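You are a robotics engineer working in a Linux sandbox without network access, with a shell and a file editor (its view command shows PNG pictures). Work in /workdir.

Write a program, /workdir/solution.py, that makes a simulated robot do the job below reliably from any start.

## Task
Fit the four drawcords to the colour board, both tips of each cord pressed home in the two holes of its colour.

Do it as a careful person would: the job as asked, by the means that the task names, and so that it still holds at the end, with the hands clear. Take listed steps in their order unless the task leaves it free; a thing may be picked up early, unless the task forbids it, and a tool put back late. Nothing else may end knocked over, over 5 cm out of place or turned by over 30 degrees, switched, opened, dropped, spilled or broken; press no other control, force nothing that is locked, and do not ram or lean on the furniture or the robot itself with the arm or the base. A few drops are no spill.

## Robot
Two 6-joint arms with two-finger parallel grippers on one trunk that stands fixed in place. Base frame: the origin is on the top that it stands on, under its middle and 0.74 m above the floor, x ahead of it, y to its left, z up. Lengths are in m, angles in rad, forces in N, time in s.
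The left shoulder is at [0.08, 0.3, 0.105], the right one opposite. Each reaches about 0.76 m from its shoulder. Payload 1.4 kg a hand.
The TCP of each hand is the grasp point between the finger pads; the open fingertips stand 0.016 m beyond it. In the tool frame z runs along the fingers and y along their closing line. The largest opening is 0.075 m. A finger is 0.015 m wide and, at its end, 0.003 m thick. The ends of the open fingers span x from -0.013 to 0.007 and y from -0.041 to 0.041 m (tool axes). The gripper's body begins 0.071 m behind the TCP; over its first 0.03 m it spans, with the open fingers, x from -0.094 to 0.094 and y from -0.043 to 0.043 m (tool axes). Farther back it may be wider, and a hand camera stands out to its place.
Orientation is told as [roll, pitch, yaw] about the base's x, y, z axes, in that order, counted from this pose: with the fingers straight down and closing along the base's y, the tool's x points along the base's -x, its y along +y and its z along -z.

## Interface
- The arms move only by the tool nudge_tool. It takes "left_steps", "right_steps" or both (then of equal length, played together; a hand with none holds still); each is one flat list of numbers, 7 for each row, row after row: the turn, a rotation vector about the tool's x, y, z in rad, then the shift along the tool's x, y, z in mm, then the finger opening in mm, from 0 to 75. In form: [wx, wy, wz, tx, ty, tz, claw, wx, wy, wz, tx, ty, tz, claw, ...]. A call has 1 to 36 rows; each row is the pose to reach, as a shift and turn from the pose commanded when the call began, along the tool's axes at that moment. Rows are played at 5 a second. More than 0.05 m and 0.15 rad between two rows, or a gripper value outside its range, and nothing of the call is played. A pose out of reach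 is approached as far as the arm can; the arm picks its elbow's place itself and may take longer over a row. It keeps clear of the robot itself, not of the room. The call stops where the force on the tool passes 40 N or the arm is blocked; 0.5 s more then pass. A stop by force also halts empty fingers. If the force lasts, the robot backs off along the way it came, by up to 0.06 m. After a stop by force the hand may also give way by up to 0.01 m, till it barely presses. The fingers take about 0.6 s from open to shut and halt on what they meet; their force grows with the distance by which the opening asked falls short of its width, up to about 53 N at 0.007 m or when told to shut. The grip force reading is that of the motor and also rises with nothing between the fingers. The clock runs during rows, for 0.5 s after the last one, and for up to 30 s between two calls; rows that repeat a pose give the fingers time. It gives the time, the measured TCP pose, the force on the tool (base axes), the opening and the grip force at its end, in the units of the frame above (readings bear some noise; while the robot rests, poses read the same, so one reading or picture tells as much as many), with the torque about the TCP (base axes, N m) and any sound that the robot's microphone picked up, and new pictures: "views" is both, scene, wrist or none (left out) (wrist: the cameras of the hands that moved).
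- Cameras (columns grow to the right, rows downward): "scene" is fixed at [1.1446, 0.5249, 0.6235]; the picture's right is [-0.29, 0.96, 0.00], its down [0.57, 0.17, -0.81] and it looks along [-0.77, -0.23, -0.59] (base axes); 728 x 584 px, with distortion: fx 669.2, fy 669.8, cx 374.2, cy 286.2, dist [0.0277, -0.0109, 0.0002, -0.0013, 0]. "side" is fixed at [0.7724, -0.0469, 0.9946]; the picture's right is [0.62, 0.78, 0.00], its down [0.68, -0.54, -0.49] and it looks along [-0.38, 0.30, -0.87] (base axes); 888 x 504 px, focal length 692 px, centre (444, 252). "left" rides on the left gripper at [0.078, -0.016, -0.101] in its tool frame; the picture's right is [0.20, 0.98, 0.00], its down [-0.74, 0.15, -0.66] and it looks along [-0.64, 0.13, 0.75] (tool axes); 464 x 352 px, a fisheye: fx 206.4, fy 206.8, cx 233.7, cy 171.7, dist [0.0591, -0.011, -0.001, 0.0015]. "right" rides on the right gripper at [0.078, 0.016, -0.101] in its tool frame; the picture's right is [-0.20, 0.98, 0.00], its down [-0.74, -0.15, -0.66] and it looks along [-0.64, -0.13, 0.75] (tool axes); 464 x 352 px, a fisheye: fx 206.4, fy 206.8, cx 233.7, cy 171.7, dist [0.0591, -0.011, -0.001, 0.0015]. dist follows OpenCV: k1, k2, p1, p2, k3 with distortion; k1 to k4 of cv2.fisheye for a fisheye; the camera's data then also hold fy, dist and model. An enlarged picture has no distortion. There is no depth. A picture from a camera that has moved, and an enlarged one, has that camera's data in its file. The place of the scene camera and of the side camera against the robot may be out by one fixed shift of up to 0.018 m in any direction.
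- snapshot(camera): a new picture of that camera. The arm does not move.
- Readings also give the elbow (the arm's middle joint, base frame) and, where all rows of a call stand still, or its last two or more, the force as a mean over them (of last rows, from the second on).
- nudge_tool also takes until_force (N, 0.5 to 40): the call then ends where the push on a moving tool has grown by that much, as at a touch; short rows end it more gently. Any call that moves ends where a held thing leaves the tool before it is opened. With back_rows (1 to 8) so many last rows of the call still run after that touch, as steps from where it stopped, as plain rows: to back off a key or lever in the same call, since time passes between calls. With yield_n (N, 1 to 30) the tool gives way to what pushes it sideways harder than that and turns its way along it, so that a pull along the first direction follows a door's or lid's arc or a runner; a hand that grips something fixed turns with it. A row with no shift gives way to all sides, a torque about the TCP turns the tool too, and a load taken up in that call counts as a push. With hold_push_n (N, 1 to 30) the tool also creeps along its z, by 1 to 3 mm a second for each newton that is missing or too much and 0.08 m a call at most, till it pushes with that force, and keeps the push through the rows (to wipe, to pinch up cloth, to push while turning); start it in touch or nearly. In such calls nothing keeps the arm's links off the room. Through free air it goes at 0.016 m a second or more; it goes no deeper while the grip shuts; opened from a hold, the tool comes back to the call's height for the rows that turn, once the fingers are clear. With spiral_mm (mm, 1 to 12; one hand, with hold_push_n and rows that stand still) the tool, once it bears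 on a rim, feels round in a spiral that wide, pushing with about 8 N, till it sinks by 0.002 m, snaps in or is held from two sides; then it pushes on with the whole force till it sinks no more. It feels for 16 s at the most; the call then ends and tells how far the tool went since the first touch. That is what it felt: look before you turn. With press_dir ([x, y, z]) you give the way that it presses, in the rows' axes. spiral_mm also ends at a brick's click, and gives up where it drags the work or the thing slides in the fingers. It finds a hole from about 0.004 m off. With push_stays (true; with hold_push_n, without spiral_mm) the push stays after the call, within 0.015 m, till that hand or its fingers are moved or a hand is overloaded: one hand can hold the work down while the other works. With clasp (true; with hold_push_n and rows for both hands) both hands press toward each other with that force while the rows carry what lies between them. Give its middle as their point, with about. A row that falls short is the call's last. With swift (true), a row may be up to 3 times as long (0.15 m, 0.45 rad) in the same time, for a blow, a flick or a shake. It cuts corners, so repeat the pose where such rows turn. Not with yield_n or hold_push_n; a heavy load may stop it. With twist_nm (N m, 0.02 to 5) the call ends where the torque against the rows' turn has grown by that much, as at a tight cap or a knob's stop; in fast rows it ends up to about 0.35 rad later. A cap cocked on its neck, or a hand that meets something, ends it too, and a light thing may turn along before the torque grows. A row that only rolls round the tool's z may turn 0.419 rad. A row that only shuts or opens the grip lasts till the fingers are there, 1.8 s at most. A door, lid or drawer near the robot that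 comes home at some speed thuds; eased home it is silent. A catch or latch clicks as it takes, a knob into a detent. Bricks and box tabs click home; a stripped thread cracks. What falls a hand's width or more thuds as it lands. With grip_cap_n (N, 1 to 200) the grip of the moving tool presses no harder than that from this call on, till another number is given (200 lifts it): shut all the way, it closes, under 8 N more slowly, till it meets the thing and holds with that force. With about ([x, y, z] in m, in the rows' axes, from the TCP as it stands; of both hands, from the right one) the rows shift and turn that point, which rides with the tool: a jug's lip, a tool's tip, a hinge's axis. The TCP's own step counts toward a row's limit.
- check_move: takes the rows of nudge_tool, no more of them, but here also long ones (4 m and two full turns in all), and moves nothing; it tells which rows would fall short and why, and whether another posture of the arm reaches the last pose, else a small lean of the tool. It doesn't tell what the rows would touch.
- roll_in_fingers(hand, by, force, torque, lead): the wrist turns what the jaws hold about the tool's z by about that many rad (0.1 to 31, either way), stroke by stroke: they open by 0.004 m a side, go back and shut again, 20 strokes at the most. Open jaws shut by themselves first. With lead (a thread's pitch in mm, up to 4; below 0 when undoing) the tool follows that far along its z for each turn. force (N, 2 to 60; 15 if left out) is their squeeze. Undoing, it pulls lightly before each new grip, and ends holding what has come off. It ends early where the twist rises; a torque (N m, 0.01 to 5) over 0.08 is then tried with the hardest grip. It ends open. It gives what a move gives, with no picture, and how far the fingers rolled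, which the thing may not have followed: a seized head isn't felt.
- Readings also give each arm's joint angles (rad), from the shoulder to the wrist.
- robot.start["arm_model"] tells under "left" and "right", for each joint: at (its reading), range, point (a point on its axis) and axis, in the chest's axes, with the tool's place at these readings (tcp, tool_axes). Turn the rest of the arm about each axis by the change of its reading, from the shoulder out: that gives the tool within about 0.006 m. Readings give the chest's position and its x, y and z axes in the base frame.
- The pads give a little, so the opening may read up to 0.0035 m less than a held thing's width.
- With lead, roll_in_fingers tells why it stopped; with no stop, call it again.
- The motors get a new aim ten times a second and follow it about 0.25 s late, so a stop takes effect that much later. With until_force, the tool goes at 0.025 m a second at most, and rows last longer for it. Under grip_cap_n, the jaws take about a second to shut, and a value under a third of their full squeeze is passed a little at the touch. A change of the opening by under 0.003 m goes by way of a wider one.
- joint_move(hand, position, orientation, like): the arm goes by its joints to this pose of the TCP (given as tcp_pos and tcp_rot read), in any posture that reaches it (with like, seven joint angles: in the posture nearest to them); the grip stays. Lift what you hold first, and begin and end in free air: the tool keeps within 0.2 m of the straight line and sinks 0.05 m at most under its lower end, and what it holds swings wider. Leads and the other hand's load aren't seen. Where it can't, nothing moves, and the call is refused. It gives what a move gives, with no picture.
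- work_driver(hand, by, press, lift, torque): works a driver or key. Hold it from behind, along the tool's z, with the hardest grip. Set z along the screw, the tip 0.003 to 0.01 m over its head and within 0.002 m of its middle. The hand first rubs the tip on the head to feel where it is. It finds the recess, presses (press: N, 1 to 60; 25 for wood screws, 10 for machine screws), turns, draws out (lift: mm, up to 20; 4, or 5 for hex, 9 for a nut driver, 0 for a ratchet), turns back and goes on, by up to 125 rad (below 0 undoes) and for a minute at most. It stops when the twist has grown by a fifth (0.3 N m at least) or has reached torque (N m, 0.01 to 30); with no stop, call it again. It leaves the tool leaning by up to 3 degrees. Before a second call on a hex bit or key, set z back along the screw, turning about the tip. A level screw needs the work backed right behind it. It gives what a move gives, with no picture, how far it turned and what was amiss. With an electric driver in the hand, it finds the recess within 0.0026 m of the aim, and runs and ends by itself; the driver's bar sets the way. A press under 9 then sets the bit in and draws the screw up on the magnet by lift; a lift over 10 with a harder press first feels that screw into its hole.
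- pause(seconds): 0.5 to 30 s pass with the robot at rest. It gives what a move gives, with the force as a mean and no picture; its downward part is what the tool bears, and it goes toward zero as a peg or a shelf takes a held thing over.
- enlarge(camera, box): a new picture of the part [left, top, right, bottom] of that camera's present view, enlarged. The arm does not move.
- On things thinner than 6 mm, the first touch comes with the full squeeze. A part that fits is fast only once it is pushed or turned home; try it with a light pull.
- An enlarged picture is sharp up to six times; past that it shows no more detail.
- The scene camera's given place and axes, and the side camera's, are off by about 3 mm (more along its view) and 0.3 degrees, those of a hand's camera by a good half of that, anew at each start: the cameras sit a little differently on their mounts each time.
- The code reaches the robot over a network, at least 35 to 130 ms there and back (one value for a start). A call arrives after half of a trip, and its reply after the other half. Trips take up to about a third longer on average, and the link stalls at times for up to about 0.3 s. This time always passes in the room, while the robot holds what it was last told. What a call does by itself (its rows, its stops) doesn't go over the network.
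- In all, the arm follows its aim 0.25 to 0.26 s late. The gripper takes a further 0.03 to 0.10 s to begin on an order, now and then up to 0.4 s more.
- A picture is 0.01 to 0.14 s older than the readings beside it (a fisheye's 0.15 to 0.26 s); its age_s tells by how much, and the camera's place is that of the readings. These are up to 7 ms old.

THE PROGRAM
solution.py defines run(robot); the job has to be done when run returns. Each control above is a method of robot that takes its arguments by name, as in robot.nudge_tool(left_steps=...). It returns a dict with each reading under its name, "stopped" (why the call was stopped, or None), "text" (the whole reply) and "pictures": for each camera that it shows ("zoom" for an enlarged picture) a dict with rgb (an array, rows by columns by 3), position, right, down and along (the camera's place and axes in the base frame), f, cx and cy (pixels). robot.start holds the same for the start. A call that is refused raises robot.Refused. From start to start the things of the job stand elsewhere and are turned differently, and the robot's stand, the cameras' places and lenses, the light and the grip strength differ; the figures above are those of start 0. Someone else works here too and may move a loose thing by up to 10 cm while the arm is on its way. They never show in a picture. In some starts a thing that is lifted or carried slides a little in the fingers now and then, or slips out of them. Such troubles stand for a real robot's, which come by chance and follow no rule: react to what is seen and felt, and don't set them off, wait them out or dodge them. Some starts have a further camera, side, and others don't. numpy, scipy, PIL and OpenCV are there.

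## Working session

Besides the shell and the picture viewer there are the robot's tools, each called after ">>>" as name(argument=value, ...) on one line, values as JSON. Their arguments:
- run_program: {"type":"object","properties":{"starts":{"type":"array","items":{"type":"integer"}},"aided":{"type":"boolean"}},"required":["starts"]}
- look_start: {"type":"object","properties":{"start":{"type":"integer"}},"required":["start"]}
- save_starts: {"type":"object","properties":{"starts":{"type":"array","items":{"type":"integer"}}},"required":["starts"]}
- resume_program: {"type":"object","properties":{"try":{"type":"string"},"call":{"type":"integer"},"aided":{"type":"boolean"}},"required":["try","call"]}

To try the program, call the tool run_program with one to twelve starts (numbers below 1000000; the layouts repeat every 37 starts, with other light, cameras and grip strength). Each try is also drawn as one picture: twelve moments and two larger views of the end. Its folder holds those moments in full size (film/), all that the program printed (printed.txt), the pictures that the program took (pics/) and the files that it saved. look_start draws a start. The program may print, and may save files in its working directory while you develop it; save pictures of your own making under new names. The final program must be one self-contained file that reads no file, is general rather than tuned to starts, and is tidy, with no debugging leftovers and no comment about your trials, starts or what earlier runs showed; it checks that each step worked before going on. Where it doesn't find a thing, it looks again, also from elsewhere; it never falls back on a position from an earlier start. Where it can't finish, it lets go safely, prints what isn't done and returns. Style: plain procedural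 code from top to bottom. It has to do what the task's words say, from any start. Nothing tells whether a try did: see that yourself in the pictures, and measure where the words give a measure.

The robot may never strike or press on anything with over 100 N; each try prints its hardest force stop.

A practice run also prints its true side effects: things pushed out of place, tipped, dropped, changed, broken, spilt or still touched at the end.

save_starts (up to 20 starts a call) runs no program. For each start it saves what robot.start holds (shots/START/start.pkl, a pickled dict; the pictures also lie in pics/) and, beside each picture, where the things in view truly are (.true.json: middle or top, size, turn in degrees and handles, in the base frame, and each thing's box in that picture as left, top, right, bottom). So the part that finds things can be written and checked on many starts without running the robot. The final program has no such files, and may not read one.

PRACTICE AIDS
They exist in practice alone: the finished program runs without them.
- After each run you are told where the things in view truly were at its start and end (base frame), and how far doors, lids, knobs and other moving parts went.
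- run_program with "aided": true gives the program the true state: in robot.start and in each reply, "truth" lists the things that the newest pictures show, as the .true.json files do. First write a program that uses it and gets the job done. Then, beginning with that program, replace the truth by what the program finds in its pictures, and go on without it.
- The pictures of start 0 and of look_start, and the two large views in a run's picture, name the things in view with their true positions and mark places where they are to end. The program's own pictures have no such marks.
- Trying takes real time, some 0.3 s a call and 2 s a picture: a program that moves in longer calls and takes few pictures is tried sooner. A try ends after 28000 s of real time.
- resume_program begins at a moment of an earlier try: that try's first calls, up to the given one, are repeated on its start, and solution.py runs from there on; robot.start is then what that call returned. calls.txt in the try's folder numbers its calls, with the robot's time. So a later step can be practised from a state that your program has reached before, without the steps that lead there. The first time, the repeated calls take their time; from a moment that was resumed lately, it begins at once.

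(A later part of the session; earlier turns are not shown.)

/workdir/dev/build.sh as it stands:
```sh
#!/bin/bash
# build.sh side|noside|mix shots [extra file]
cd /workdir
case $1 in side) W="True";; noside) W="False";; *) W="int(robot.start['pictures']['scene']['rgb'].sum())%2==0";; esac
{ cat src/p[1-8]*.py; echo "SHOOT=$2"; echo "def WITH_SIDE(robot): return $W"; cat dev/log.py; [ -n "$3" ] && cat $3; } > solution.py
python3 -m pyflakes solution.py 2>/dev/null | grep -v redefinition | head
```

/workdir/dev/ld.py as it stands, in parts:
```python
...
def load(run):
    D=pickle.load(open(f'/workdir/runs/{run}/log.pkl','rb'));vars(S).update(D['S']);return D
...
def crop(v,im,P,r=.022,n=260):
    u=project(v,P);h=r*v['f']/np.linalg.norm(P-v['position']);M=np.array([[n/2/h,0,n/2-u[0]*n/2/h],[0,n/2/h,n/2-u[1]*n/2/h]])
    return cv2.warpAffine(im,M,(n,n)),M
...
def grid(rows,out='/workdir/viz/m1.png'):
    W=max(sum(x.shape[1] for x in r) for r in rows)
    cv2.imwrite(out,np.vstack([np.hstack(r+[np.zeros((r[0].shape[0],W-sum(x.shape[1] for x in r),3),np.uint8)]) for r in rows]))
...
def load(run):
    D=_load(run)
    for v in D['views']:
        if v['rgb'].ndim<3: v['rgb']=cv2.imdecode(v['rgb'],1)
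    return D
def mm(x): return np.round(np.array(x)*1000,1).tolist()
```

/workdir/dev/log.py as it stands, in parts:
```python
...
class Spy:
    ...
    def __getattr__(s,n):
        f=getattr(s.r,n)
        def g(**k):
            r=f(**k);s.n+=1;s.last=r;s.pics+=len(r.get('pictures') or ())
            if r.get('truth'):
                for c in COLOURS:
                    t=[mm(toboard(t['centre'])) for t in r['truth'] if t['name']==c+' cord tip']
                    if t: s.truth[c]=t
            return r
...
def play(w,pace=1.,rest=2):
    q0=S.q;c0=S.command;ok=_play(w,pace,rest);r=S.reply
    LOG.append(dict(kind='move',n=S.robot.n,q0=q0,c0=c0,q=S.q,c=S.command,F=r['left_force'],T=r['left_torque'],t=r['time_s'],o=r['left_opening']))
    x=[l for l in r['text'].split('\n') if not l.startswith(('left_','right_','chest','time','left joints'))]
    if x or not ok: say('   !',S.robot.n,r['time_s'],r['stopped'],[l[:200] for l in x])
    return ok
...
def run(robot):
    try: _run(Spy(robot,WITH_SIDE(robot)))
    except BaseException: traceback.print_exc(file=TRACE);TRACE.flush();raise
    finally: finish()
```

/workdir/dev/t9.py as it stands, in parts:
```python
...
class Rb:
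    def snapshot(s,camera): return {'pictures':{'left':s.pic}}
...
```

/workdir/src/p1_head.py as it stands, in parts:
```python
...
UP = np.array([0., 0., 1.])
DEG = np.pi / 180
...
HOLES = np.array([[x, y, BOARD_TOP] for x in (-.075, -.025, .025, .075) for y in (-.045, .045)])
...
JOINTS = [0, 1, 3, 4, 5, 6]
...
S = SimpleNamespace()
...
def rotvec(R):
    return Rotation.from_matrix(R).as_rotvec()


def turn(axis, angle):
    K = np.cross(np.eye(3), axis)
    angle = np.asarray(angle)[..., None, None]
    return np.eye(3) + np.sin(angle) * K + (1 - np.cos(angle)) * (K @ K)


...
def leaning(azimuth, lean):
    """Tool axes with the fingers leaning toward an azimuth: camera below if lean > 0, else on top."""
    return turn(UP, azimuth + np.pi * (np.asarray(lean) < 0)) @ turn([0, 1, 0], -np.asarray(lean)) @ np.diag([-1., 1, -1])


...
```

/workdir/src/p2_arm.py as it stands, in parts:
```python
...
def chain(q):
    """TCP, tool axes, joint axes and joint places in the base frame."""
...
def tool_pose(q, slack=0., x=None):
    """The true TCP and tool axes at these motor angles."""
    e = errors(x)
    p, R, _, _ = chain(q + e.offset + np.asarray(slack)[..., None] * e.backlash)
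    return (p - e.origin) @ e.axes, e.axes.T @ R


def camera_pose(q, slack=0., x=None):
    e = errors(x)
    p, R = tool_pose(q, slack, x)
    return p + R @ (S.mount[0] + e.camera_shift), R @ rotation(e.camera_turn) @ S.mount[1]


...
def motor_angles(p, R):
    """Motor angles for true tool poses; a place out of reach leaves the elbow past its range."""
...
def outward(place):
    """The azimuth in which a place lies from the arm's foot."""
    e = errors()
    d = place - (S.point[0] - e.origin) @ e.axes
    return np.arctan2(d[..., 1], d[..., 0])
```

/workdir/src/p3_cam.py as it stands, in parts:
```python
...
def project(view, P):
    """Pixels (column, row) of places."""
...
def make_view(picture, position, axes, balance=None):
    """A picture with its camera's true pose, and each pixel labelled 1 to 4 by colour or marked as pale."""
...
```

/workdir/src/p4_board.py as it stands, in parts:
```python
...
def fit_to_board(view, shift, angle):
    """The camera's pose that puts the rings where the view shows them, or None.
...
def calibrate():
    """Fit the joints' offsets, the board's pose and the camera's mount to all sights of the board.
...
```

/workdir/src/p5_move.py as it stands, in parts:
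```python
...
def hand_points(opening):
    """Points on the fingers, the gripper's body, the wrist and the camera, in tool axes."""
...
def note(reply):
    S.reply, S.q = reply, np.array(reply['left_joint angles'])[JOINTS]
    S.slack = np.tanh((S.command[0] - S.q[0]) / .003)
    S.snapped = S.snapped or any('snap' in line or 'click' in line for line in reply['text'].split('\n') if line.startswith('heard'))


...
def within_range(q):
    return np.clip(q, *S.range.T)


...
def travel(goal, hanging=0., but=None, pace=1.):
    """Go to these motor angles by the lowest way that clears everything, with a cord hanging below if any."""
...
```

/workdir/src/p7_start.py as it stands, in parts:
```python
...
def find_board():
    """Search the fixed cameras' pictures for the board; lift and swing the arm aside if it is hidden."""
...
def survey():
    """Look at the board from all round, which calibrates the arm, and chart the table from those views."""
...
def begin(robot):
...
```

View /workdir/viz/m1.png

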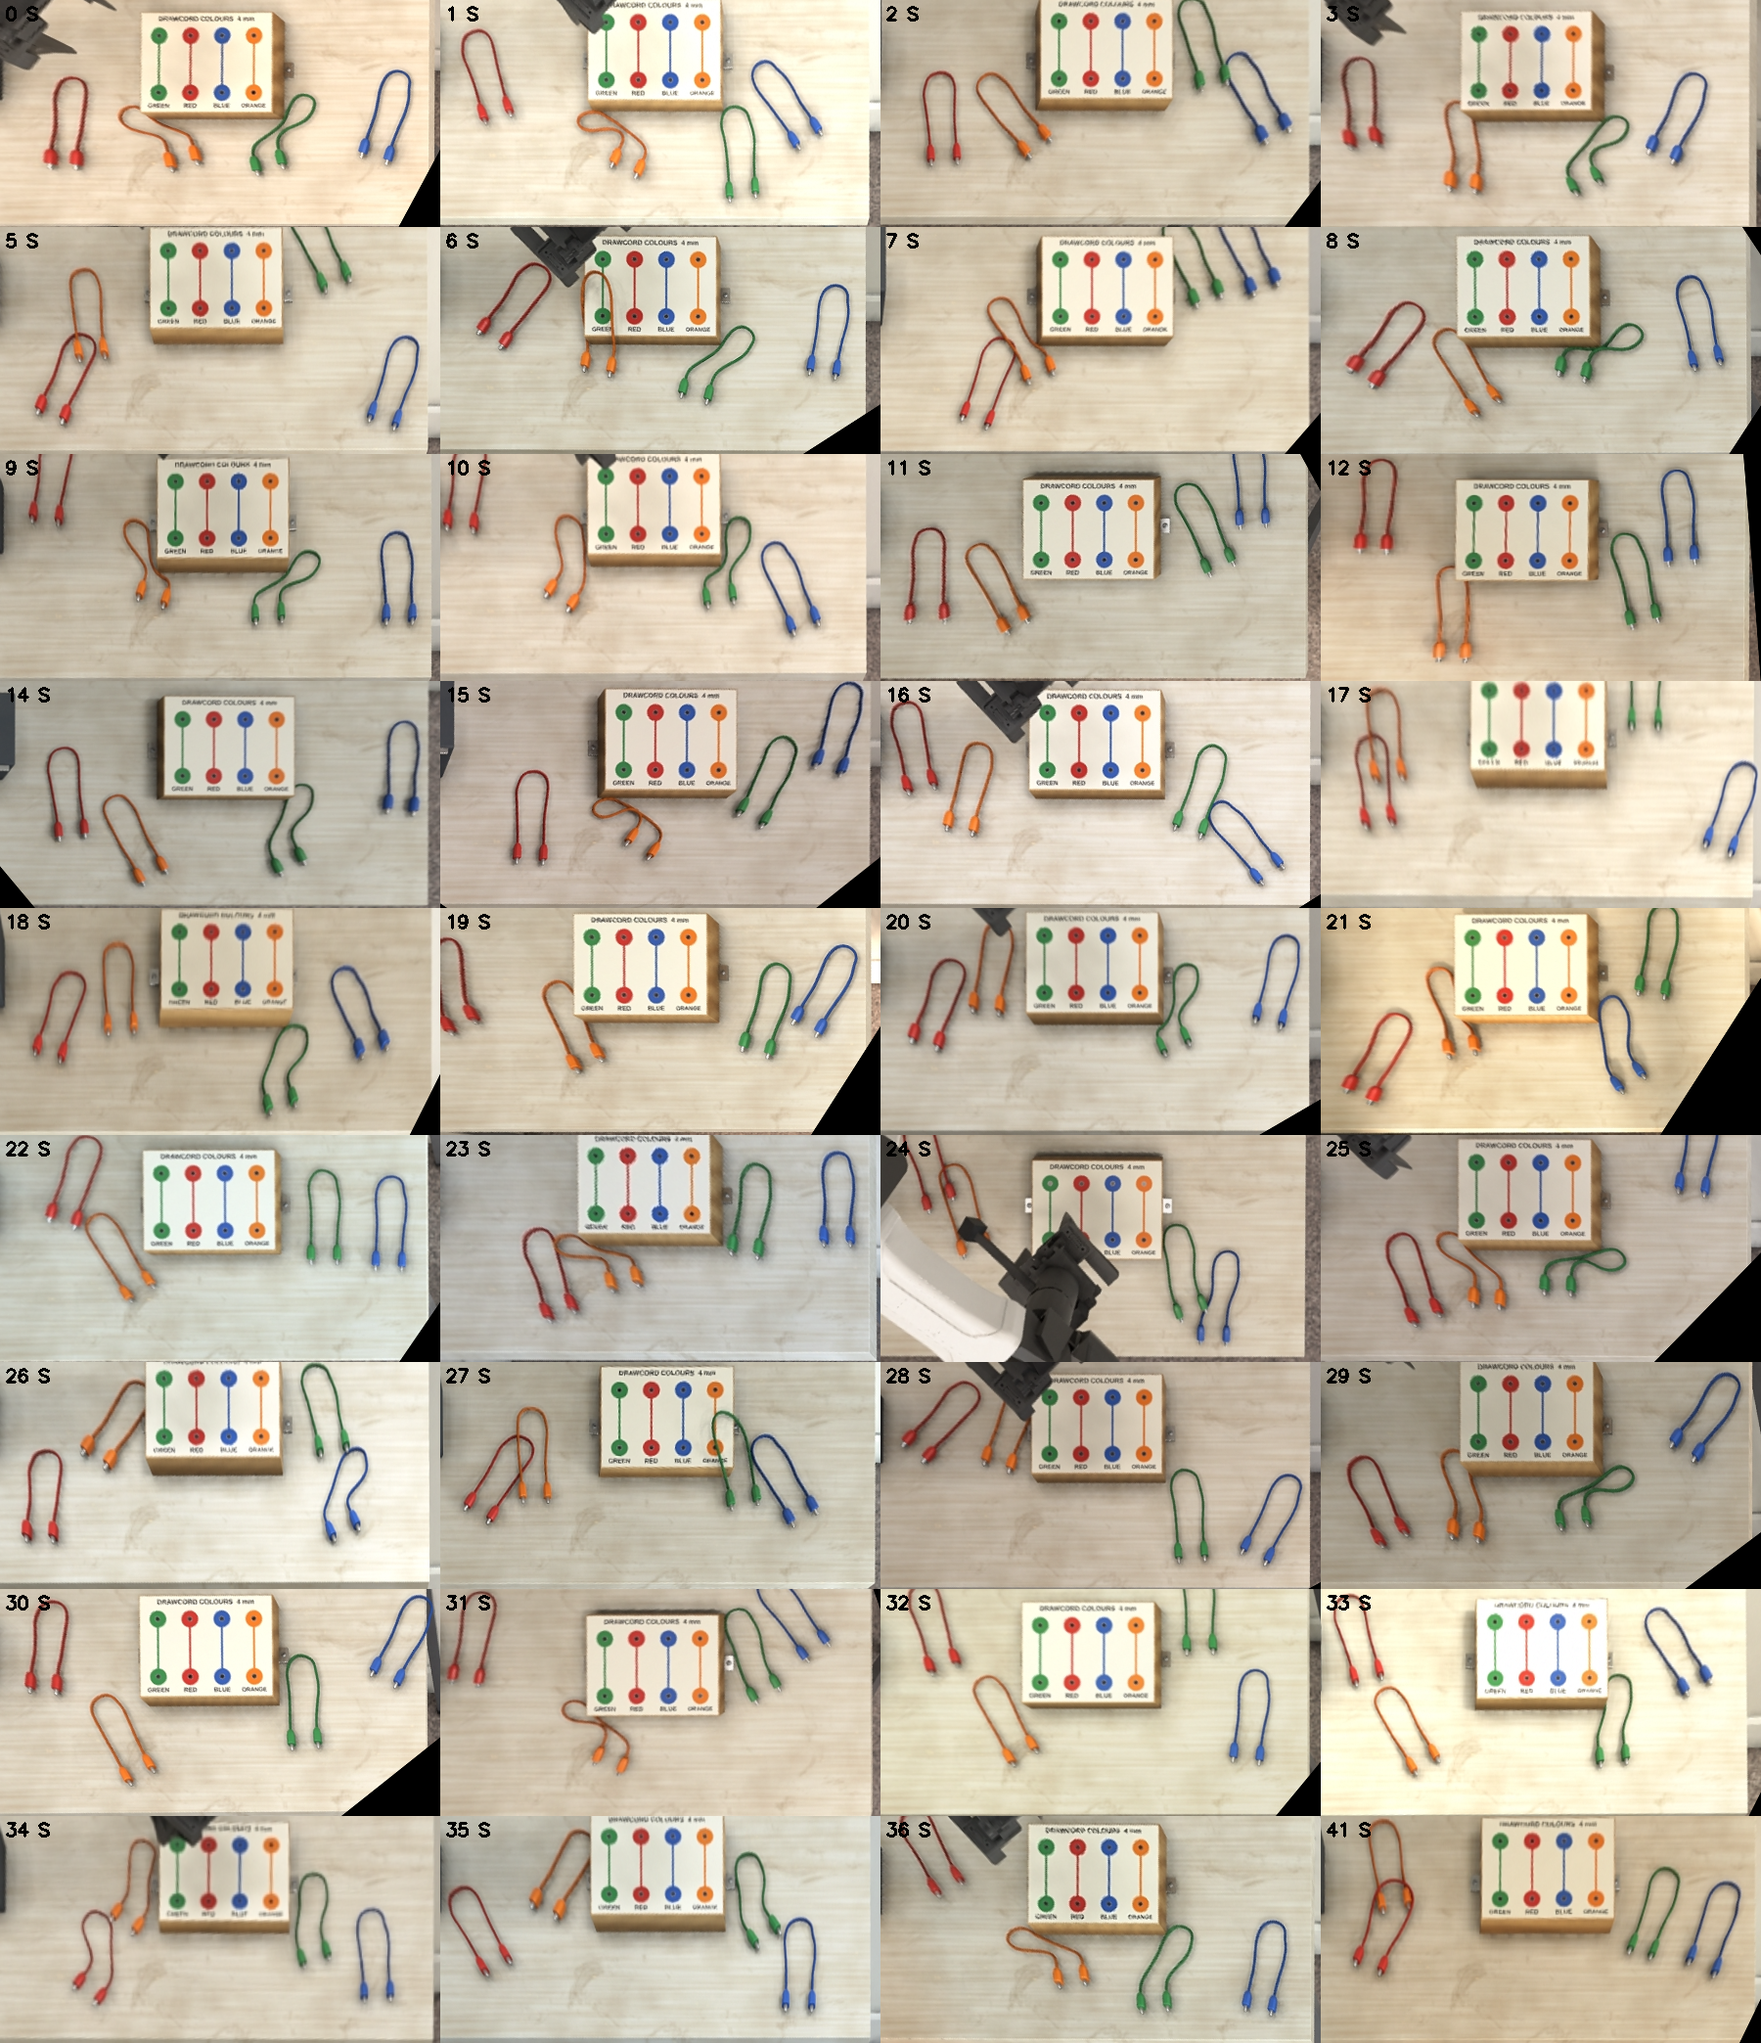

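```bash
python3 -c "import mujoco; print(mujoco.__version__)"; python3 -V
```

```text
3.10.0
Python 3.13.15
```

View /workdir/runs/017_start0/shots0.jpg

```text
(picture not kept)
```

```bash
cd /workdir; ls runs/014_start0 runs/015_start0 runs/016_start0 | head -50; cat shots/0/pics/000_scene.true.json | python3 -c "
import json,sys
for t in json.load(sys.stdin):
    if 'orange' in t['name'] or 'board' in t['name']: print(t)"; ls viz
```

```text
runs/014_start0:
calls.txt
film
film.png
fits0.jpg
log.pkl
pics
printed.txt
shots0.jpg
solution.py

runs/015_start0:
calls.txt
film
film.png
fits0.jpg
log.pkl
pics
printed.txt
shots0.jpg
shots1.jpg
solution.py

runs/016_start0:
calls.txt
film
film.png
fits0.jpg
log.pkl
pics
printed.txt
shots0.jpg
solution.py
m1.pngTraceback (most recent call last):
  File "<string>", line 4, in <module>
    if 'orange' in t['name'] or 'board' in t['name']: print(t)
                   ~^^^^^^^^
TypeError: string indices must be integers, not 'str'
```

```bash
cd /workdir; cat > /tmp/a.py <<'E'
exec(open('/workdir/dev/ld.py').read())
D=load('017_start0')
print(len(S.sights), mm(S.calibration))
r=calibrate();print(r.round(1))
for l in D['log']:
    if 163<=l['n']<=183:
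        p,R=tool_pose(l['q']);pc,Rc=tool_pose(l['c'])
        print(l['n'],l['t'],'at',mm(p),'cmd-q',mm(l['c']-l['q']),'o',l['o'])
st=[s for s in D['states'] if s['n'] in(159,173)]
rows=[]
for s in st:
    im=np.full((400,560,3),255,np.uint8)
    cv2.rectangle(im,(280-104*4//5,200-79*4//5),(280+104*4//5,200+79*4//5),(0,0,0))
    for c,col in zip(s['lying'],[(0,160,0),(0,0,255),(255,0,0),(0,140,255)]):
        for p in c: cv2.circle(im,(int(280+p[0]*800),int(200-p[1]*800)),1,col,-1)
    rows.append(im)
grid([rows])
E
python3 /tmp/a.py; sed -n 163,176p runs/017_start0/calls.txt; ls runs/017_start0/pics | grep -E "^1[67][0-9]_.*png" | tr '\n' ' '
```

```text
197 [-0.5, 8.1, -10.1, -79.2, -8.4, 81.8, 26.1, -3.3, -2.6, 1.3, 8.3, -5.3, 0.1, 1.3, -1.6, -3.8, -2.1, -0.9, -2.7]
[ 2.1  3.4  2.3  2.   2.2  1.3  3.2  3.1  2.5  2.2  4.2  4.8  2.5  2.7  2.2  9.3  5.4  8.7  1.6  3.7  1.9  2.2  2.3  1.7  1.4  2.1  1.7  2.   3.4  3.3  2.3  3.2  5.4  2.5  3.6  2.6  3.4  6.4  3.3
  6.   3.7  4.   4.   1.3  3.2  3.1  2.6  3.5  3.6  2.7  2.4  1.8  6.   3.1  3.1  3.8  9.   1.1  4.5  0.9  3.1  5.9  1.1  6.1  3.   1.8  2.5  3.1  2.9  2.1  2.4  3.3  2.7  6.6  3.5  3.4 29.6  3.4
  1.6  5.   2.   9.   3.7  3.3  1.7  2.6  1.7  4.7  2.6  6.1  3.1  3.5  4.2  2.9  4.3  1.9  1.8  3.7  4.2  3.9  1.5  2.1  2.1  4.4  3.1  5.7  5.2  3.3  4.8  3.5  3.5  5.5  2.4  6.   2.5  4.9  3.8
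  2.4  2.9  5.3  2.   3.2  3.3  2.3  2.2  3.   2.4  4.2  2.3  2.7  3.   3.5  2.   2.   2.1  3.1  2.   1.9  3.6  2.   4.2  3.3  4.1  2.6  3.7  4.1  3.   2.2  3.2  3.1  4.   3.6  3.3  4.5  4.   4.
  2.3  3.1  5.2  2.   4.   2.2  2.2  1.9  3.2  1.8  1.8  6.8  1.3  4.4  3.6  2.3  1.4  4.7  4.1  1.9  1.5  4.7  3.3  3.3  3.5  3.7  2.3  4.4  6.5  2.1  4.3  2.9  1.9  3.1  2.7  2.8  3.4  3.9  2.2
  2.8  2. ]
163 220.8 at [270.3, 2.6, 30.2] cmd-q [1.3, 26.3, -23.5, 8.6, -10.8, 1.9] o 0.024
164 222.2 at [272.3, 4.2, 16.3] cmd-q [-3.2, 23.4, -5.5, -4.3, -6.0, -5.6] o 0.024
165 223.8 at [272.3, 4.8, 16.5] cmd-q [-3.2, 24.4, -7.5, -3.3, -10.0, -7.6] o 0.0
166 224.9 at [272.8, 4.5, 16.9] cmd-q [0.0, 6.8, -1.3, 5.2, 1.1, -1.1] o 0.0
167 226.5 at [273.6, 3.7, 17.9] cmd-q [0.0, 4.8, 5.7, 3.2, 3.1, -1.1] o 0.0238
168 229.1 at [270.5, 5.6, 54.5] cmd-q [0.3, -9.4, -25.7, 15.8, 3.3, -0.8] o 0.0238
169 233.4 at [-94.8, 78.3, 227.6] cmd-q [7.1, -2.7, -20.2, 30.6, -5.3, -1.3] o 0.0238
172 234.9 at [-97.4, 80.4, 226.7] cmd-q [7.1, -2.7, -20.2, 16.6, -5.3, -1.3] o 0.0238
176 242.3 at [60.5, -149.6, 54.4] cmd-q [-0.6, -0.3, 19.2, -17.4, -10.3, -9.3] o 0.0238
181 244.8 at [56.2, -141.0, 27.0] cmd-q [2.0, 3.0, -32.1, 8.0, -14.3, -5.7] o 0.0238
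182 246.4 at [58.0, -146.1, 24.4] cmd-q [4.5, 20.9, 2.3, -8.2, -7.0, 6.7] o 0.0238
183 248.0 at [57.5, -145.8, 22.6] cmd-q [4.5, 20.9, -4.7, -3.2, -6.0, 6.7] o 0.0106
163 220.8 s nudge_tool
164 222.2 s nudge_tool
165 223.8 s nudge_tool
166 224.9 s nudge_tool
167 226.5 s nudge_tool
168 229.1 s nudge_tool
169 233.4 s nudge_tool
170 233.4 s snapshot
171 233.6 s snapshot
172 234.9 s nudge_tool
173 235.0 s snapshot
174 236.1 s enlarge
175 236.2 s enlarge
176 242.3 s nudge_tool
165_scene.png 166_side.png 167_left.png 168_zoom.png 169_zoom.png 
```

View /workdir/viz/m1.png

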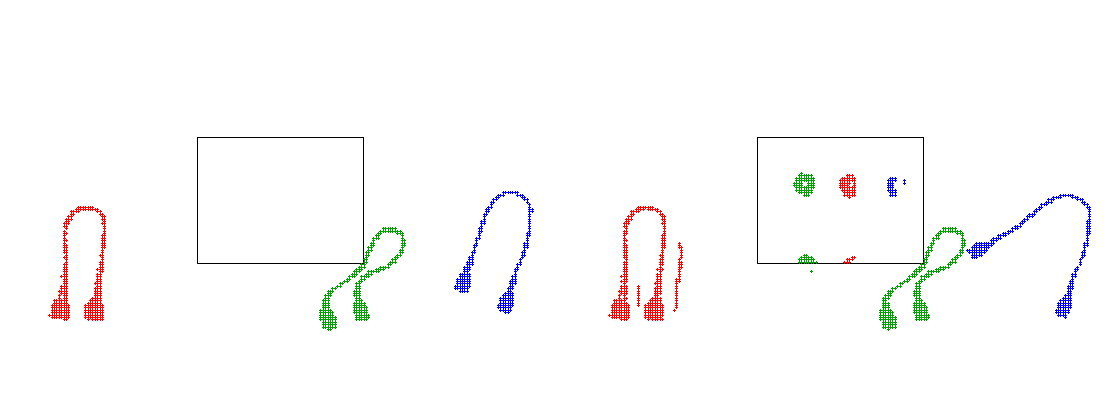

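```bash
cd /workdir; cat > /tmp/a.py <<'E'
exec(open('/workdir/dev/ld.py').read())
import json
from PIL import Image
D=load('017_start0')
final=S.calibration.copy()
sights=list(S.sights)
S.calibration=np.zeros(19)
for n in range(9,24):
    S.sights=sights[:n];r=calibrate()
    q,sl,pos,ax,w=sights[n-1]
    p,R=camera_pose(q,sl,final)
    print(n,r[-1].round(1),'q',q.round(2),'miss',mm(pos-p),mm(rotvec(ax@R.T)),'cal',np.round(S.calibration[:6]*1000).astype(int),np.round(S.calibration[6:]*1000).astype(int))
l=[l for l in D['log'] if l['n']==172][0]
pic=json.load(open('runs/017_start0/pics/167_left.json'));pic['rgb']=np.array(Image.open('runs/017_start0/pics/167_left.png'))[...,:3]
print({k:v for k,v in pic.items() if k!='rgb'})
v=make_view(pic,*camera_pose(l['q'],1.,final));im=pic['rgb'].copy()
for u in project(v,HOLES): cv2.circle(im,tuple(u.astype(int)),3,(255,0,255),-1)
f=fit_to_board(v,.004,.02)
print(f and (mm(f['position']-v['position']),mm(rotvec(f['axes']@v['axes'].T))))
grid([[cv2.resize(im[:,:,::-1],None,fx=2,fy=2)]])
E
python3 /tmp/a.py
```

```text
9 1.8 q [-0.09 -0.26  1.82  1.05  1.59 -0.08] miss [-0.6, -0.2, 0.5] [-0.4, -1.6, -2.9] cal [  0   3 -15 -77 -10  82] [27 -4  1  1  3 -5  0  1 -2 -4  0 -1 -3]
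10 2.0 q [-0.09 -0.15  1.56  1.39  1.58 -0.08] miss [-0.3, 0.7, 0.4] [0.4, -1.7, 0.9] cal [  0   4 -16 -77  -9  82] [28 -4  1  1  3 -5  0  1 -2 -4  0 -1 -3]
11 3.0 q [ 0.18  0.23  2.09  0.08  1.31 -0.32] miss [0.3, 1.2, 0.2] [5.2, -1.0, 2.1] cal [  0   3 -11 -80 -10  82] [27 -4  0  1  3 -5  0  1 -2 -4  0 -1 -4]
12 2.9 q [ 0.15  0.72  0.75  1.52  2.22 -1.8 ] miss [-1.4, -1.1, -1.3] [1.5, 1.9, -1.7] cal [  0   5 -12 -79 -10  83] [27 -4  0  0  4 -5  0  1 -2 -4 -1 -1 -4]
13 2.2 q [ 0.18  0.7   1.39  1.08  2.22 -1.76] miss [-0.0, 0.2, -0.6] [3.7, 2.2, -0.1] cal [  0   5 -12 -78 -10  82] [27 -4 -1  0  4 -6  0  1 -2 -4 -1 -1 -4]
14 1.6 q [ 0.19  0.77  1.28  1.12  2.24 -1.75] miss [0.4, 0.6, -0.4] [2.3, 3.3, 0.8] cal [ -1   6 -12 -78 -10  81] [27 -4 -1  0  5 -6  0  1 -2 -4 -2 -1 -4]
15 2.4 q [ 0.27  0.77  1.18  1.29  2.26 -1.65] miss [0.0, -0.6, -0.6] [1.6, 1.7, -1.0] cal [ -1   6 -12 -78 -10  81] [27 -4 -1  0  5 -6  0  1 -2 -4 -2 -1 -3]
16 8.4 q [-0.37  0.49  1.22  1.36  1.25 -1.23] miss [-2.4, 0.1, -2.1] [5.0, 8.7, -0.6] cal [ -1   7 -12 -77 -10  81] [27 -4 -1  1  6 -6  0  1 -2 -4 -2 -1 -4]
17 3.4 q [-0.12  0.83  0.85  1.32  1.68 -0.5 ] miss [-1.3, 0.8, -1.3] [-3.8, 3.0, -3.3] cal [ -1   9 -14 -77  -9  81] [27 -3 -1  1  6 -6  0  1 -2 -4 -2 -1 -4]
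18 8.6 q [-0.11  0.94  0.52  1.54  1.68 -0.49] miss [-1.4, 2.6, 0.3] [-15.4, -9.9, -0.8] cal [ -1   9 -15 -75  -9  81] [27 -4 -1  1  7 -6  0  1 -2 -4 -2 -1 -4]
19 1.9 q [-0.08 -0.17  1.65  1.35  1.58 -0.08] miss [0.1, 0.3, 0.5] [0.1, -0.4, 1.4] cal [  0  10 -15 -76  -9  81] [27 -4 -2  1  7 -6  0  1 -2 -4 -3 -1 -4]
20 2.6 q [-0.58  0.89  0.97  1.18  0.73 -1.39] miss [-0.5, -1.0, -0.6] [1.4, 4.9, -2.8] cal [  0  11 -16 -75  -9  82] [27 -3 -2  1  8 -5  0  1 -1 -3 -3 -1 -4]
21 1.9 q [ 0.25  0.49  1.13  1.52  2.23 -1.8 ] miss [0.7, 1.6, -0.3] [-6.0, 4.5, 0.2] cal [  0  11 -16 -75  -9  82] [27 -3 -2  1  8 -5  0  1 -1 -4 -3 -1 -4]
22 2.5 q [ 0.28  0.56  1.64  0.99  2.23 -1.75] miss [0.6, 0.3, -0.4] [2.1, 1.5, 1.2] cal [  0  11 -15 -75  -9  82] [27 -4 -2  1  8 -5  0  1 -1 -3 -3 -1 -4]
23 2.2 q [ 0.28  0.61  1.56  1.01  2.23 -1.75] miss [0.6, 0.3, -0.4] [2.7, 0.7, 0.3] cal [  0  11 -15 -75  -9  82] [27 -4 -2  0  8 -5  0  1 -1 -3 -3 -1 -3]
{'position': [0.2061, 0.3061, 0.2909], 'right': [-0.2094, 0.9772, -0.036], 'down': [0.4703, 0.1328, 0.8724], 'along': [0.8573, 0.1657, -0.4873], 'f': 206.4, 'cx': 233.7, 'cy': 171.7, 'fy': 206.8, 'dist': [0.0591, -0.011, -0.001, 0.0015], 'model': 'fisheye', 'age_s': 0.182}
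([-1.7, -2.0, 4.3], [-0.6, 2.8, 7.4])
```

View /workdir/viz/m1.png

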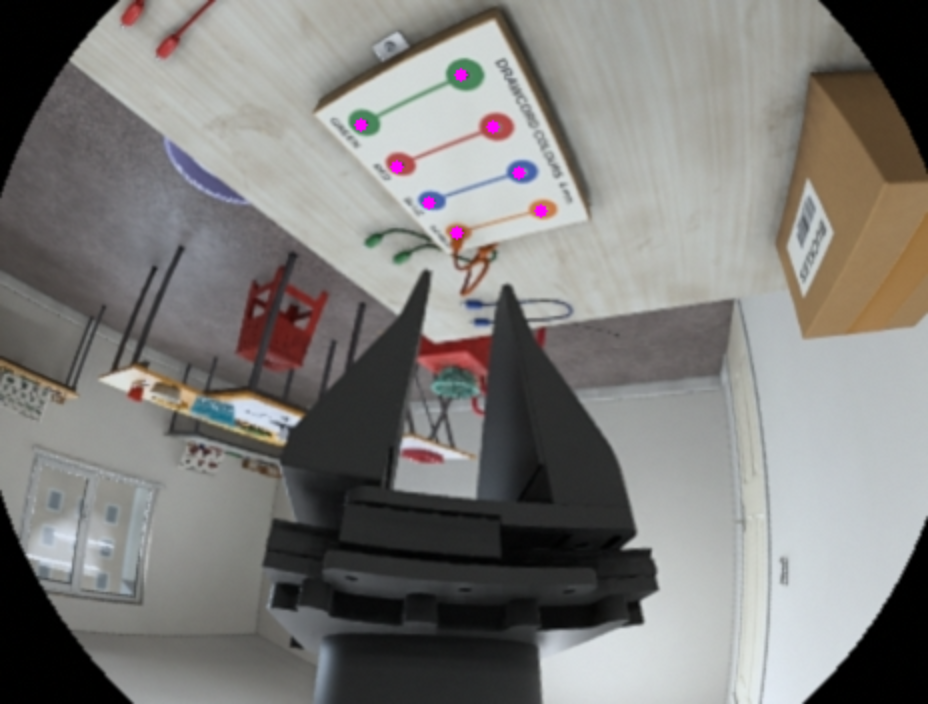

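```bash
cd /workdir; cat > /tmp/a.py <<'E'
exec(open('/workdir/dev/ld.py').read())
import json
from PIL import Image
D=load('017_start0')
fs=sorted(glob.glob('runs/017_start0/pics/*.png'),key=lambda f:int(os.path.basename(f).split('_')[0]))
print([os.path.basename(f)[:-4] for f in fs[100:150]])
calls=[l.split() for l in open('runs/017_start0/calls.txt')]
print(sum(c[3] in('snapshot','enlarge') for c in calls[:173]))
E
python3 /tmp/a.py
```

```text
['205_zoom', '217_zoom', '218_zoom', '220_scene', '221_side', '222_left', '223_zoom', '224_zoom', '229_scene', '230_side', '232_left', '233_zoom', '234_zoom', '247_zoom', '248_zoom', '250_scene', '251_side', '252_left', '253_zoom', '254_zoom', '257_left', '258_zoom', '259_zoom', '260_zoom', '268_left', '269_zoom', '270_zoom', '271_zoom', '272_zoom', '273_zoom', '280_left', '281_zoom', '282_zoom', '283_zoom', '285_left', '295_zoom', '296_zoom', '297_left', '298_zoom', '299_zoom', '300_zoom', '304_left', '305_zoom', '306_zoom', '307_zoom', '309_scene', '310_side', '311_left', '312_zoom', '313_zoom']
91
```

```bash
cd /workdir; cat > /tmp/a.py <<'E'
exec(open('/workdir/dev/ld.py').read())
import json
from PIL import Image
D=load('017_start0')
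fs=sorted(glob.glob('runs/017_start0/pics/*.png'),key=lambda f:int(os.path.basename(f).split('_')[0]))
f=fs[4+90];print(f,fs[90:100])
l=[l for l in D['log'] if l['n']==172][0]
pic=json.load(open(f[:-3]+'json'));pic['rgb']=np.array(Image.open(f))[...,:3]
print({k:v for k,v in pic.items() if k!='rgb'})
S.sights=S.sights[:18];calibrate()
v=make_view(pic,*camera_pose(l['q'],1.));im=pic['rgb'].copy()
for u in project(v,HOLES): cv2.circle(im,tuple(u.astype(int)),3,(255,0,255),-1)
ff=fit_to_board(v,.004,.02)
print(ff and (mm(ff['position']-v['position']),mm(rotvec(ff['axes']@v['axes'].T))))
ff=fit_to_board(v,.02,.1)
print(ff and (mm(ff['position']-v['position']),mm(rotvec(ff['axes']@v['axes'].T)),mm(rotvec(ff['axes']@v['axes'].T)@tool_pose(l['q'])[1])))
p,R,_,_=chain(l['q']);print(p+R@S.mount[0],(R@S.mount[1]).T)
grid([[cv2.resize(im[:,:,::-1],None,fx=2,fy=2)]])
E
python3 /tmp/a.py
```

```text
runs/017_start0/pics/198_left.png ['runs/017_start0/pics/184_zoom.png', 'runs/017_start0/pics/185_zoom.png', 'runs/017_start0/pics/195_scene.png', 'runs/017_start0/pics/196_side.png', 'runs/017_start0/pics/198_left.png', 'runs/017_start0/pics/199_zoom.png', 'runs/017_start0/pics/200_zoom.png', 'runs/017_start0/pics/202_left.png', 'runs/017_start0/pics/203_zoom.png', 'runs/017_start0/pics/204_zoom.png']
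{'position': [0.2063, 0.3079, 0.2878], 'right': [-0.2017, 0.9789, -0.0337], 'down': [0.472, 0.1274, 0.8724], 'along': [0.8582, 0.16, -0.4877], 'f': 206.4, 'cx': 233.7, 'cy': 171.7, 'fy': 206.8, 'dist': [0.0591, -0.011, -0.001, 0.0015], 'model': 'fisheye', 'age_s': 0.165}
None
None
[0.2063 0.3082 0.2882] [[-0.2006  0.9791 -0.0345]
 [ 0.4702  0.1271  0.8733]
 [ 0.8594  0.159  -0.4859]]
```

View /workdir/viz/m1.png

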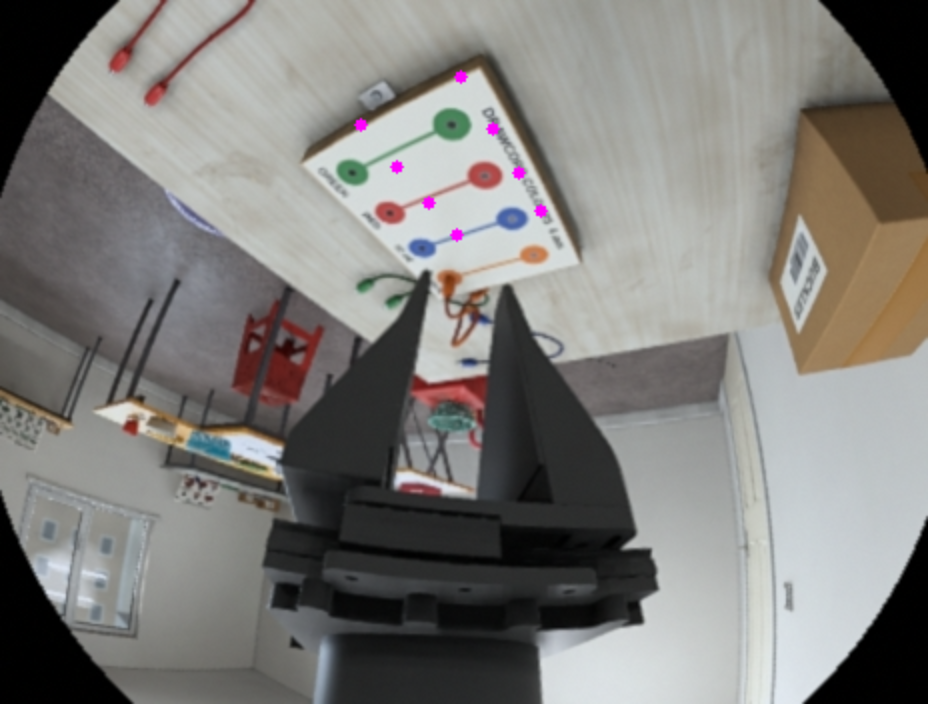

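```bash
cd /workdir; cat > /tmp/a.py <<'E'
exec(open('/workdir/dev/ld.py').read())
import json
from PIL import Image
D=load('017_start0')
fs=sorted(glob.glob('runs/017_start0/pics/*.png'),key=lambda f:int(os.path.basename(f).split('_')[0]))[4:]
calls=[l.split() for l in open('runs/017_start0/calls.txt')]
ns=[int(c[0]) for c in calls if c[3] in('snapshot','enlarge')]
log=D['log']
out=[]
for n,f in zip(ns,fs):
    if 'left' not in f or n<20 or n>1500: continue
    l=[l for l in log if l['n']<n][-1]
    pic=json.load(open(f[:-3]+'json'));pic['rgb']=np.array(Image.open(f))[...,:3]
    sl=np.tanh((l['c'][0]-l['q'][0])/.003)
    best=None
    for d in (0,.1,-.1):
        v=make_view(pic,*camera_pose(l['q']+np.eye(6)[3]*d,sl))
        ff=fit_to_board(v,.02,.1)
        if ff: break
    if not ff: continue
    def mis(x):
        p,R=camera_pose(l['q']+x,sl);m=np.r_[p-ff['position'],rotvec(R@ff['axes'].T)]
        W=np.linalg.cholesky(np.linalg.inv(.3*ff['covariance']+np.diag([.0004]*3+[.002]*3)**2)).T
        return np.r_[W@m,x/np.array([.005,.01,.01,.05,.05,.05])]
    x=least_squares(mis,np.zeros(6)).x
    if abs(x).max()>.018 or 140<n<210: print(n,np.round(x*1000).astype(int),'q',l['q'].round(2),'c-q',np.round((l['c']-l['q'])*1000).astype(int),'age',pic['age_s'])
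    out.append(x)
print(len(out),np.std(out,0))
E
timeout 550 python3 /tmp/a.py
```

```text
99 [ -2 -18  24 -16  -4   0] q [-0.11  0.94  0.52  1.54  1.68 -0.49] c-q [  0  -6  23 -10  -1  -1] age 0.175
145 [ 1  0 -6  3  1  0] q [-0.09 -0.15  1.56  1.38  1.58 -0.07] c-q [ 3 -2 -2 19 13  0] age 0.182
159 [ 0 -1  2  0  0 -2] q [-0.09 -0.15  1.58  1.39  1.58 -0.08] c-q [  5  -6 -21  17  13   7] age 0.172
173 [ 1  4 65  6  2  1] q [-0.09 -0.15  1.58  1.37  1.58 -0.09] c-q [  7  -3 -20  17  -5  -1] age 0.165
195 [ 2 -2 -3  3  3  1] q [-0.1  -0.14  1.57  1.39  1.58 -0.08] c-q [ 11 -13  -7  13  10   5] age 0.164
204 [-1 -1 -1  1  1  0] q [-0.08 -0.17  1.65  1.35  1.58 -0.08] c-q [  0   0 -21   0   0   0] age 0.159
1153 [-1 -8 23 -7  2  4] q [ 0.35  0.93  0.79  1.34  2.09 -1.96] c-q [  1  17 -34  27   4   0] age 0.171
1155 [ 0 -8 22 -7  2  4] q [ 0.35  0.93  0.79  1.34  2.09 -1.96] c-q [  1  17 -34  27   4   0] age 0.188
1210 [ 0 -9 56 -4  0  8] q [ 0.35  0.93  0.78  1.35  2.09 -1.96] c-q [  2  20 -30  23   4  -8] age 0.176
1212 [  1 -10  24  -8   1   5] q [ 0.35  0.93  0.77  1.35  2.09 -1.96] c-q [  2  18 -21  23   4  -8] age 0.169
1305 [ 1 -9 37 -5  0  6] q [ 0.35  0.92  0.79  1.35  2.09 -1.96] c-q [  2  25 -38  24   2  -6] age 0.166
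1324 [ 1  0 30  4  0  1] q [-0.09 -0.15  1.6   1.36  1.58 -0.08] c-q [ 10  -5 -32  18  13  14] age 0.171
190 [0.0021 0.0031 0.0088 0.0042 0.0026 0.0024]
```

```bash
cd /workdir; cat > /tmp/a.py <<'E'
exec(open('/workdir/dev/ld.py').read())
import json
from PIL import Image
D=load('017_start0')
fs=sorted(glob.glob('runs/017_start0/pics/*.png'),key=lambda f:int(os.path.basename(f).split('_')[0]))[4:]
calls=[l.split() for l in open('runs/017_start0/calls.txt')]
ns=[int(c[0]) for c in calls if c[3] in('snapshot','enlarge')]
F=dict(zip(ns,fs));log=D['log']
rows=[[],[]]
for n in [k for k in F if 140<k<205 and 'scene' in F[k]]:
  for j,cam in enumerate(('scene','side')):
    f=F[n+j];l=[l for l in log if l['n']<n][-1]
    pic=json.load(open(f[:-3]+'json'));im=np.array(Image.open(f))[...,:3].copy()
    v=dict(pic,position=S.fixed[cam]['position'],axes=S.fixed[cam]['axes'])
    p,R=tool_pose(l['q'],1.)
    c,M=crop(v,im,p,.09,320)
    for P in hand_points(.024)[:48:1]: cv2.circle(c,tuple(np.rint(M@np.r_[project(v,p+R@P),1]).astype(int)),1,(255,0,255),-1)
    cv2.putText(c,f"{n+j} age {pic['age_s']}",(3,15),0,.5,(255,0,0),1)
    rows[j].append(c[:,:,::-1])
grid(rows)
e=np.array([(l['c']-l['q']) for l in log]);print(np.percentile(e*1000,[1,5,25,50,75,95,99],axis=0).round())
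E
timeout 550 python3 /tmp/a.py
```

```text
[[ -13.  -70.  -39.  -86. -154.  -15.]
 [  -8.  -54.  -24.  -64.  -49.  -11.]
 [  -4.  -11.  -11.  -15.  -13.   -5.]
 [  -0.    4.    3.   -7.   -3.    1.]
 [   3.   12.   10.    7.    9.    9.]
 [  11.   40.   67.   20.   16.   36.]
 [  20.   75.   84.   51.   57.   43.]]
```

View /workdir/viz/m1.png

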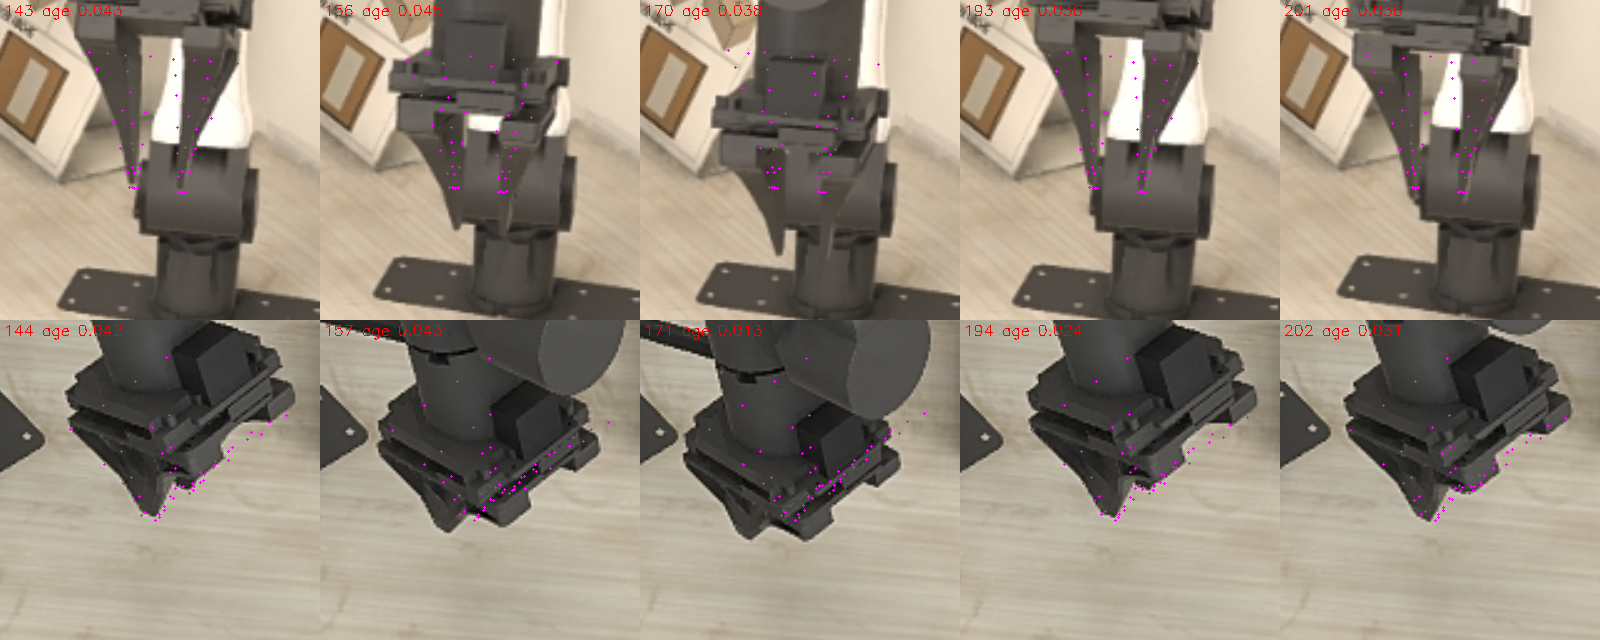

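```bash
cd /workdir; python3 - <<'E'
s=open('dev/log.py').read()
s=s.replace("""        def g(**k):
            r=f(**k);""","""        def g(**k):
            if s.n>=CAP: raise Capped()
            r=f(**k);""")
s=s.replace("LOG=[];","class Capped(Exception): pass\nCAP=600\nLOG=[];")
s=s.replace("if not l.startswith(('left_','right_','chest','time','left joints'))]","if not l.startswith(('left_','right_','chest','time','left joints','stops so far'))]")
s=s.replace("    except BaseException: traceback","    except Capped: print('capped')\n    except BaseException: traceback")
open('dev/log.py','w').write(s)
E
cat > dev/e10.py <<'E'
def deviation():
    r=S.robot.snapshot(camera='left');pic=dict(r['pictures']['left'],camera='left')
    q=np.array(r['left_joint angles'])[JOINTS] if 'left_joint angles' in r else S.q
    for d in (0,.08,.16,-.08):
        ff=fit_to_board(make_view(pic,*camera_pose(q+np.eye(6)[2]*d,S.slack)),.02,.1)
        if ff: break
    else: return 'none'
    W=np.linalg.cholesky(np.linalg.inv(.3*ff['covariance']+np.diag([.0004]*3+[.002]*3)**2)).T
    def mis(x):
        p,R=camera_pose(q+x,S.slack);return np.r_[W@np.r_[p-ff['position'],rotvec(R@ff['axes'].T)],x/np.array([.005,.02,.1,.05,.05,.05])]
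    return r.get('time_s'),np.round(least_squares(mis,np.zeros(6)).x*1000).astype(int).tolist(),np.round((S.command-q)*1000).astype(int).tolist(),r.get('left_force')
def _run(robot):
    begin(robot);find_board();survey()
    for k,(pace,far) in enumerate(((1,[270,5,55]),(1,[300,8,55]),(.5,[300,8,55]),(1,[150,-120,55]))):
        far=np.array(far)/1000
        travel(within_range(motor_angles(far,leaning(outward(far)+.4,50*DEG))));play([],rest=10)
        print('far',S.q,mm(S.command-S.q))
        out=outward(np.zeros(3))
        travel(within_range(motor_angles(turn(UP,out)@[-.13,0,.23],leaning(out,25*DEG))),pace=pace)
        print('back',S.q,mm(S.command-S.q),S.reply['time_s'])
        for i in range(7):
            print('  ',deviation())
            if i>3: note(S.robot.pause(seconds=1))
E
dev/build.sh side 0 dev/e10.py
```

```text
(no output)
```

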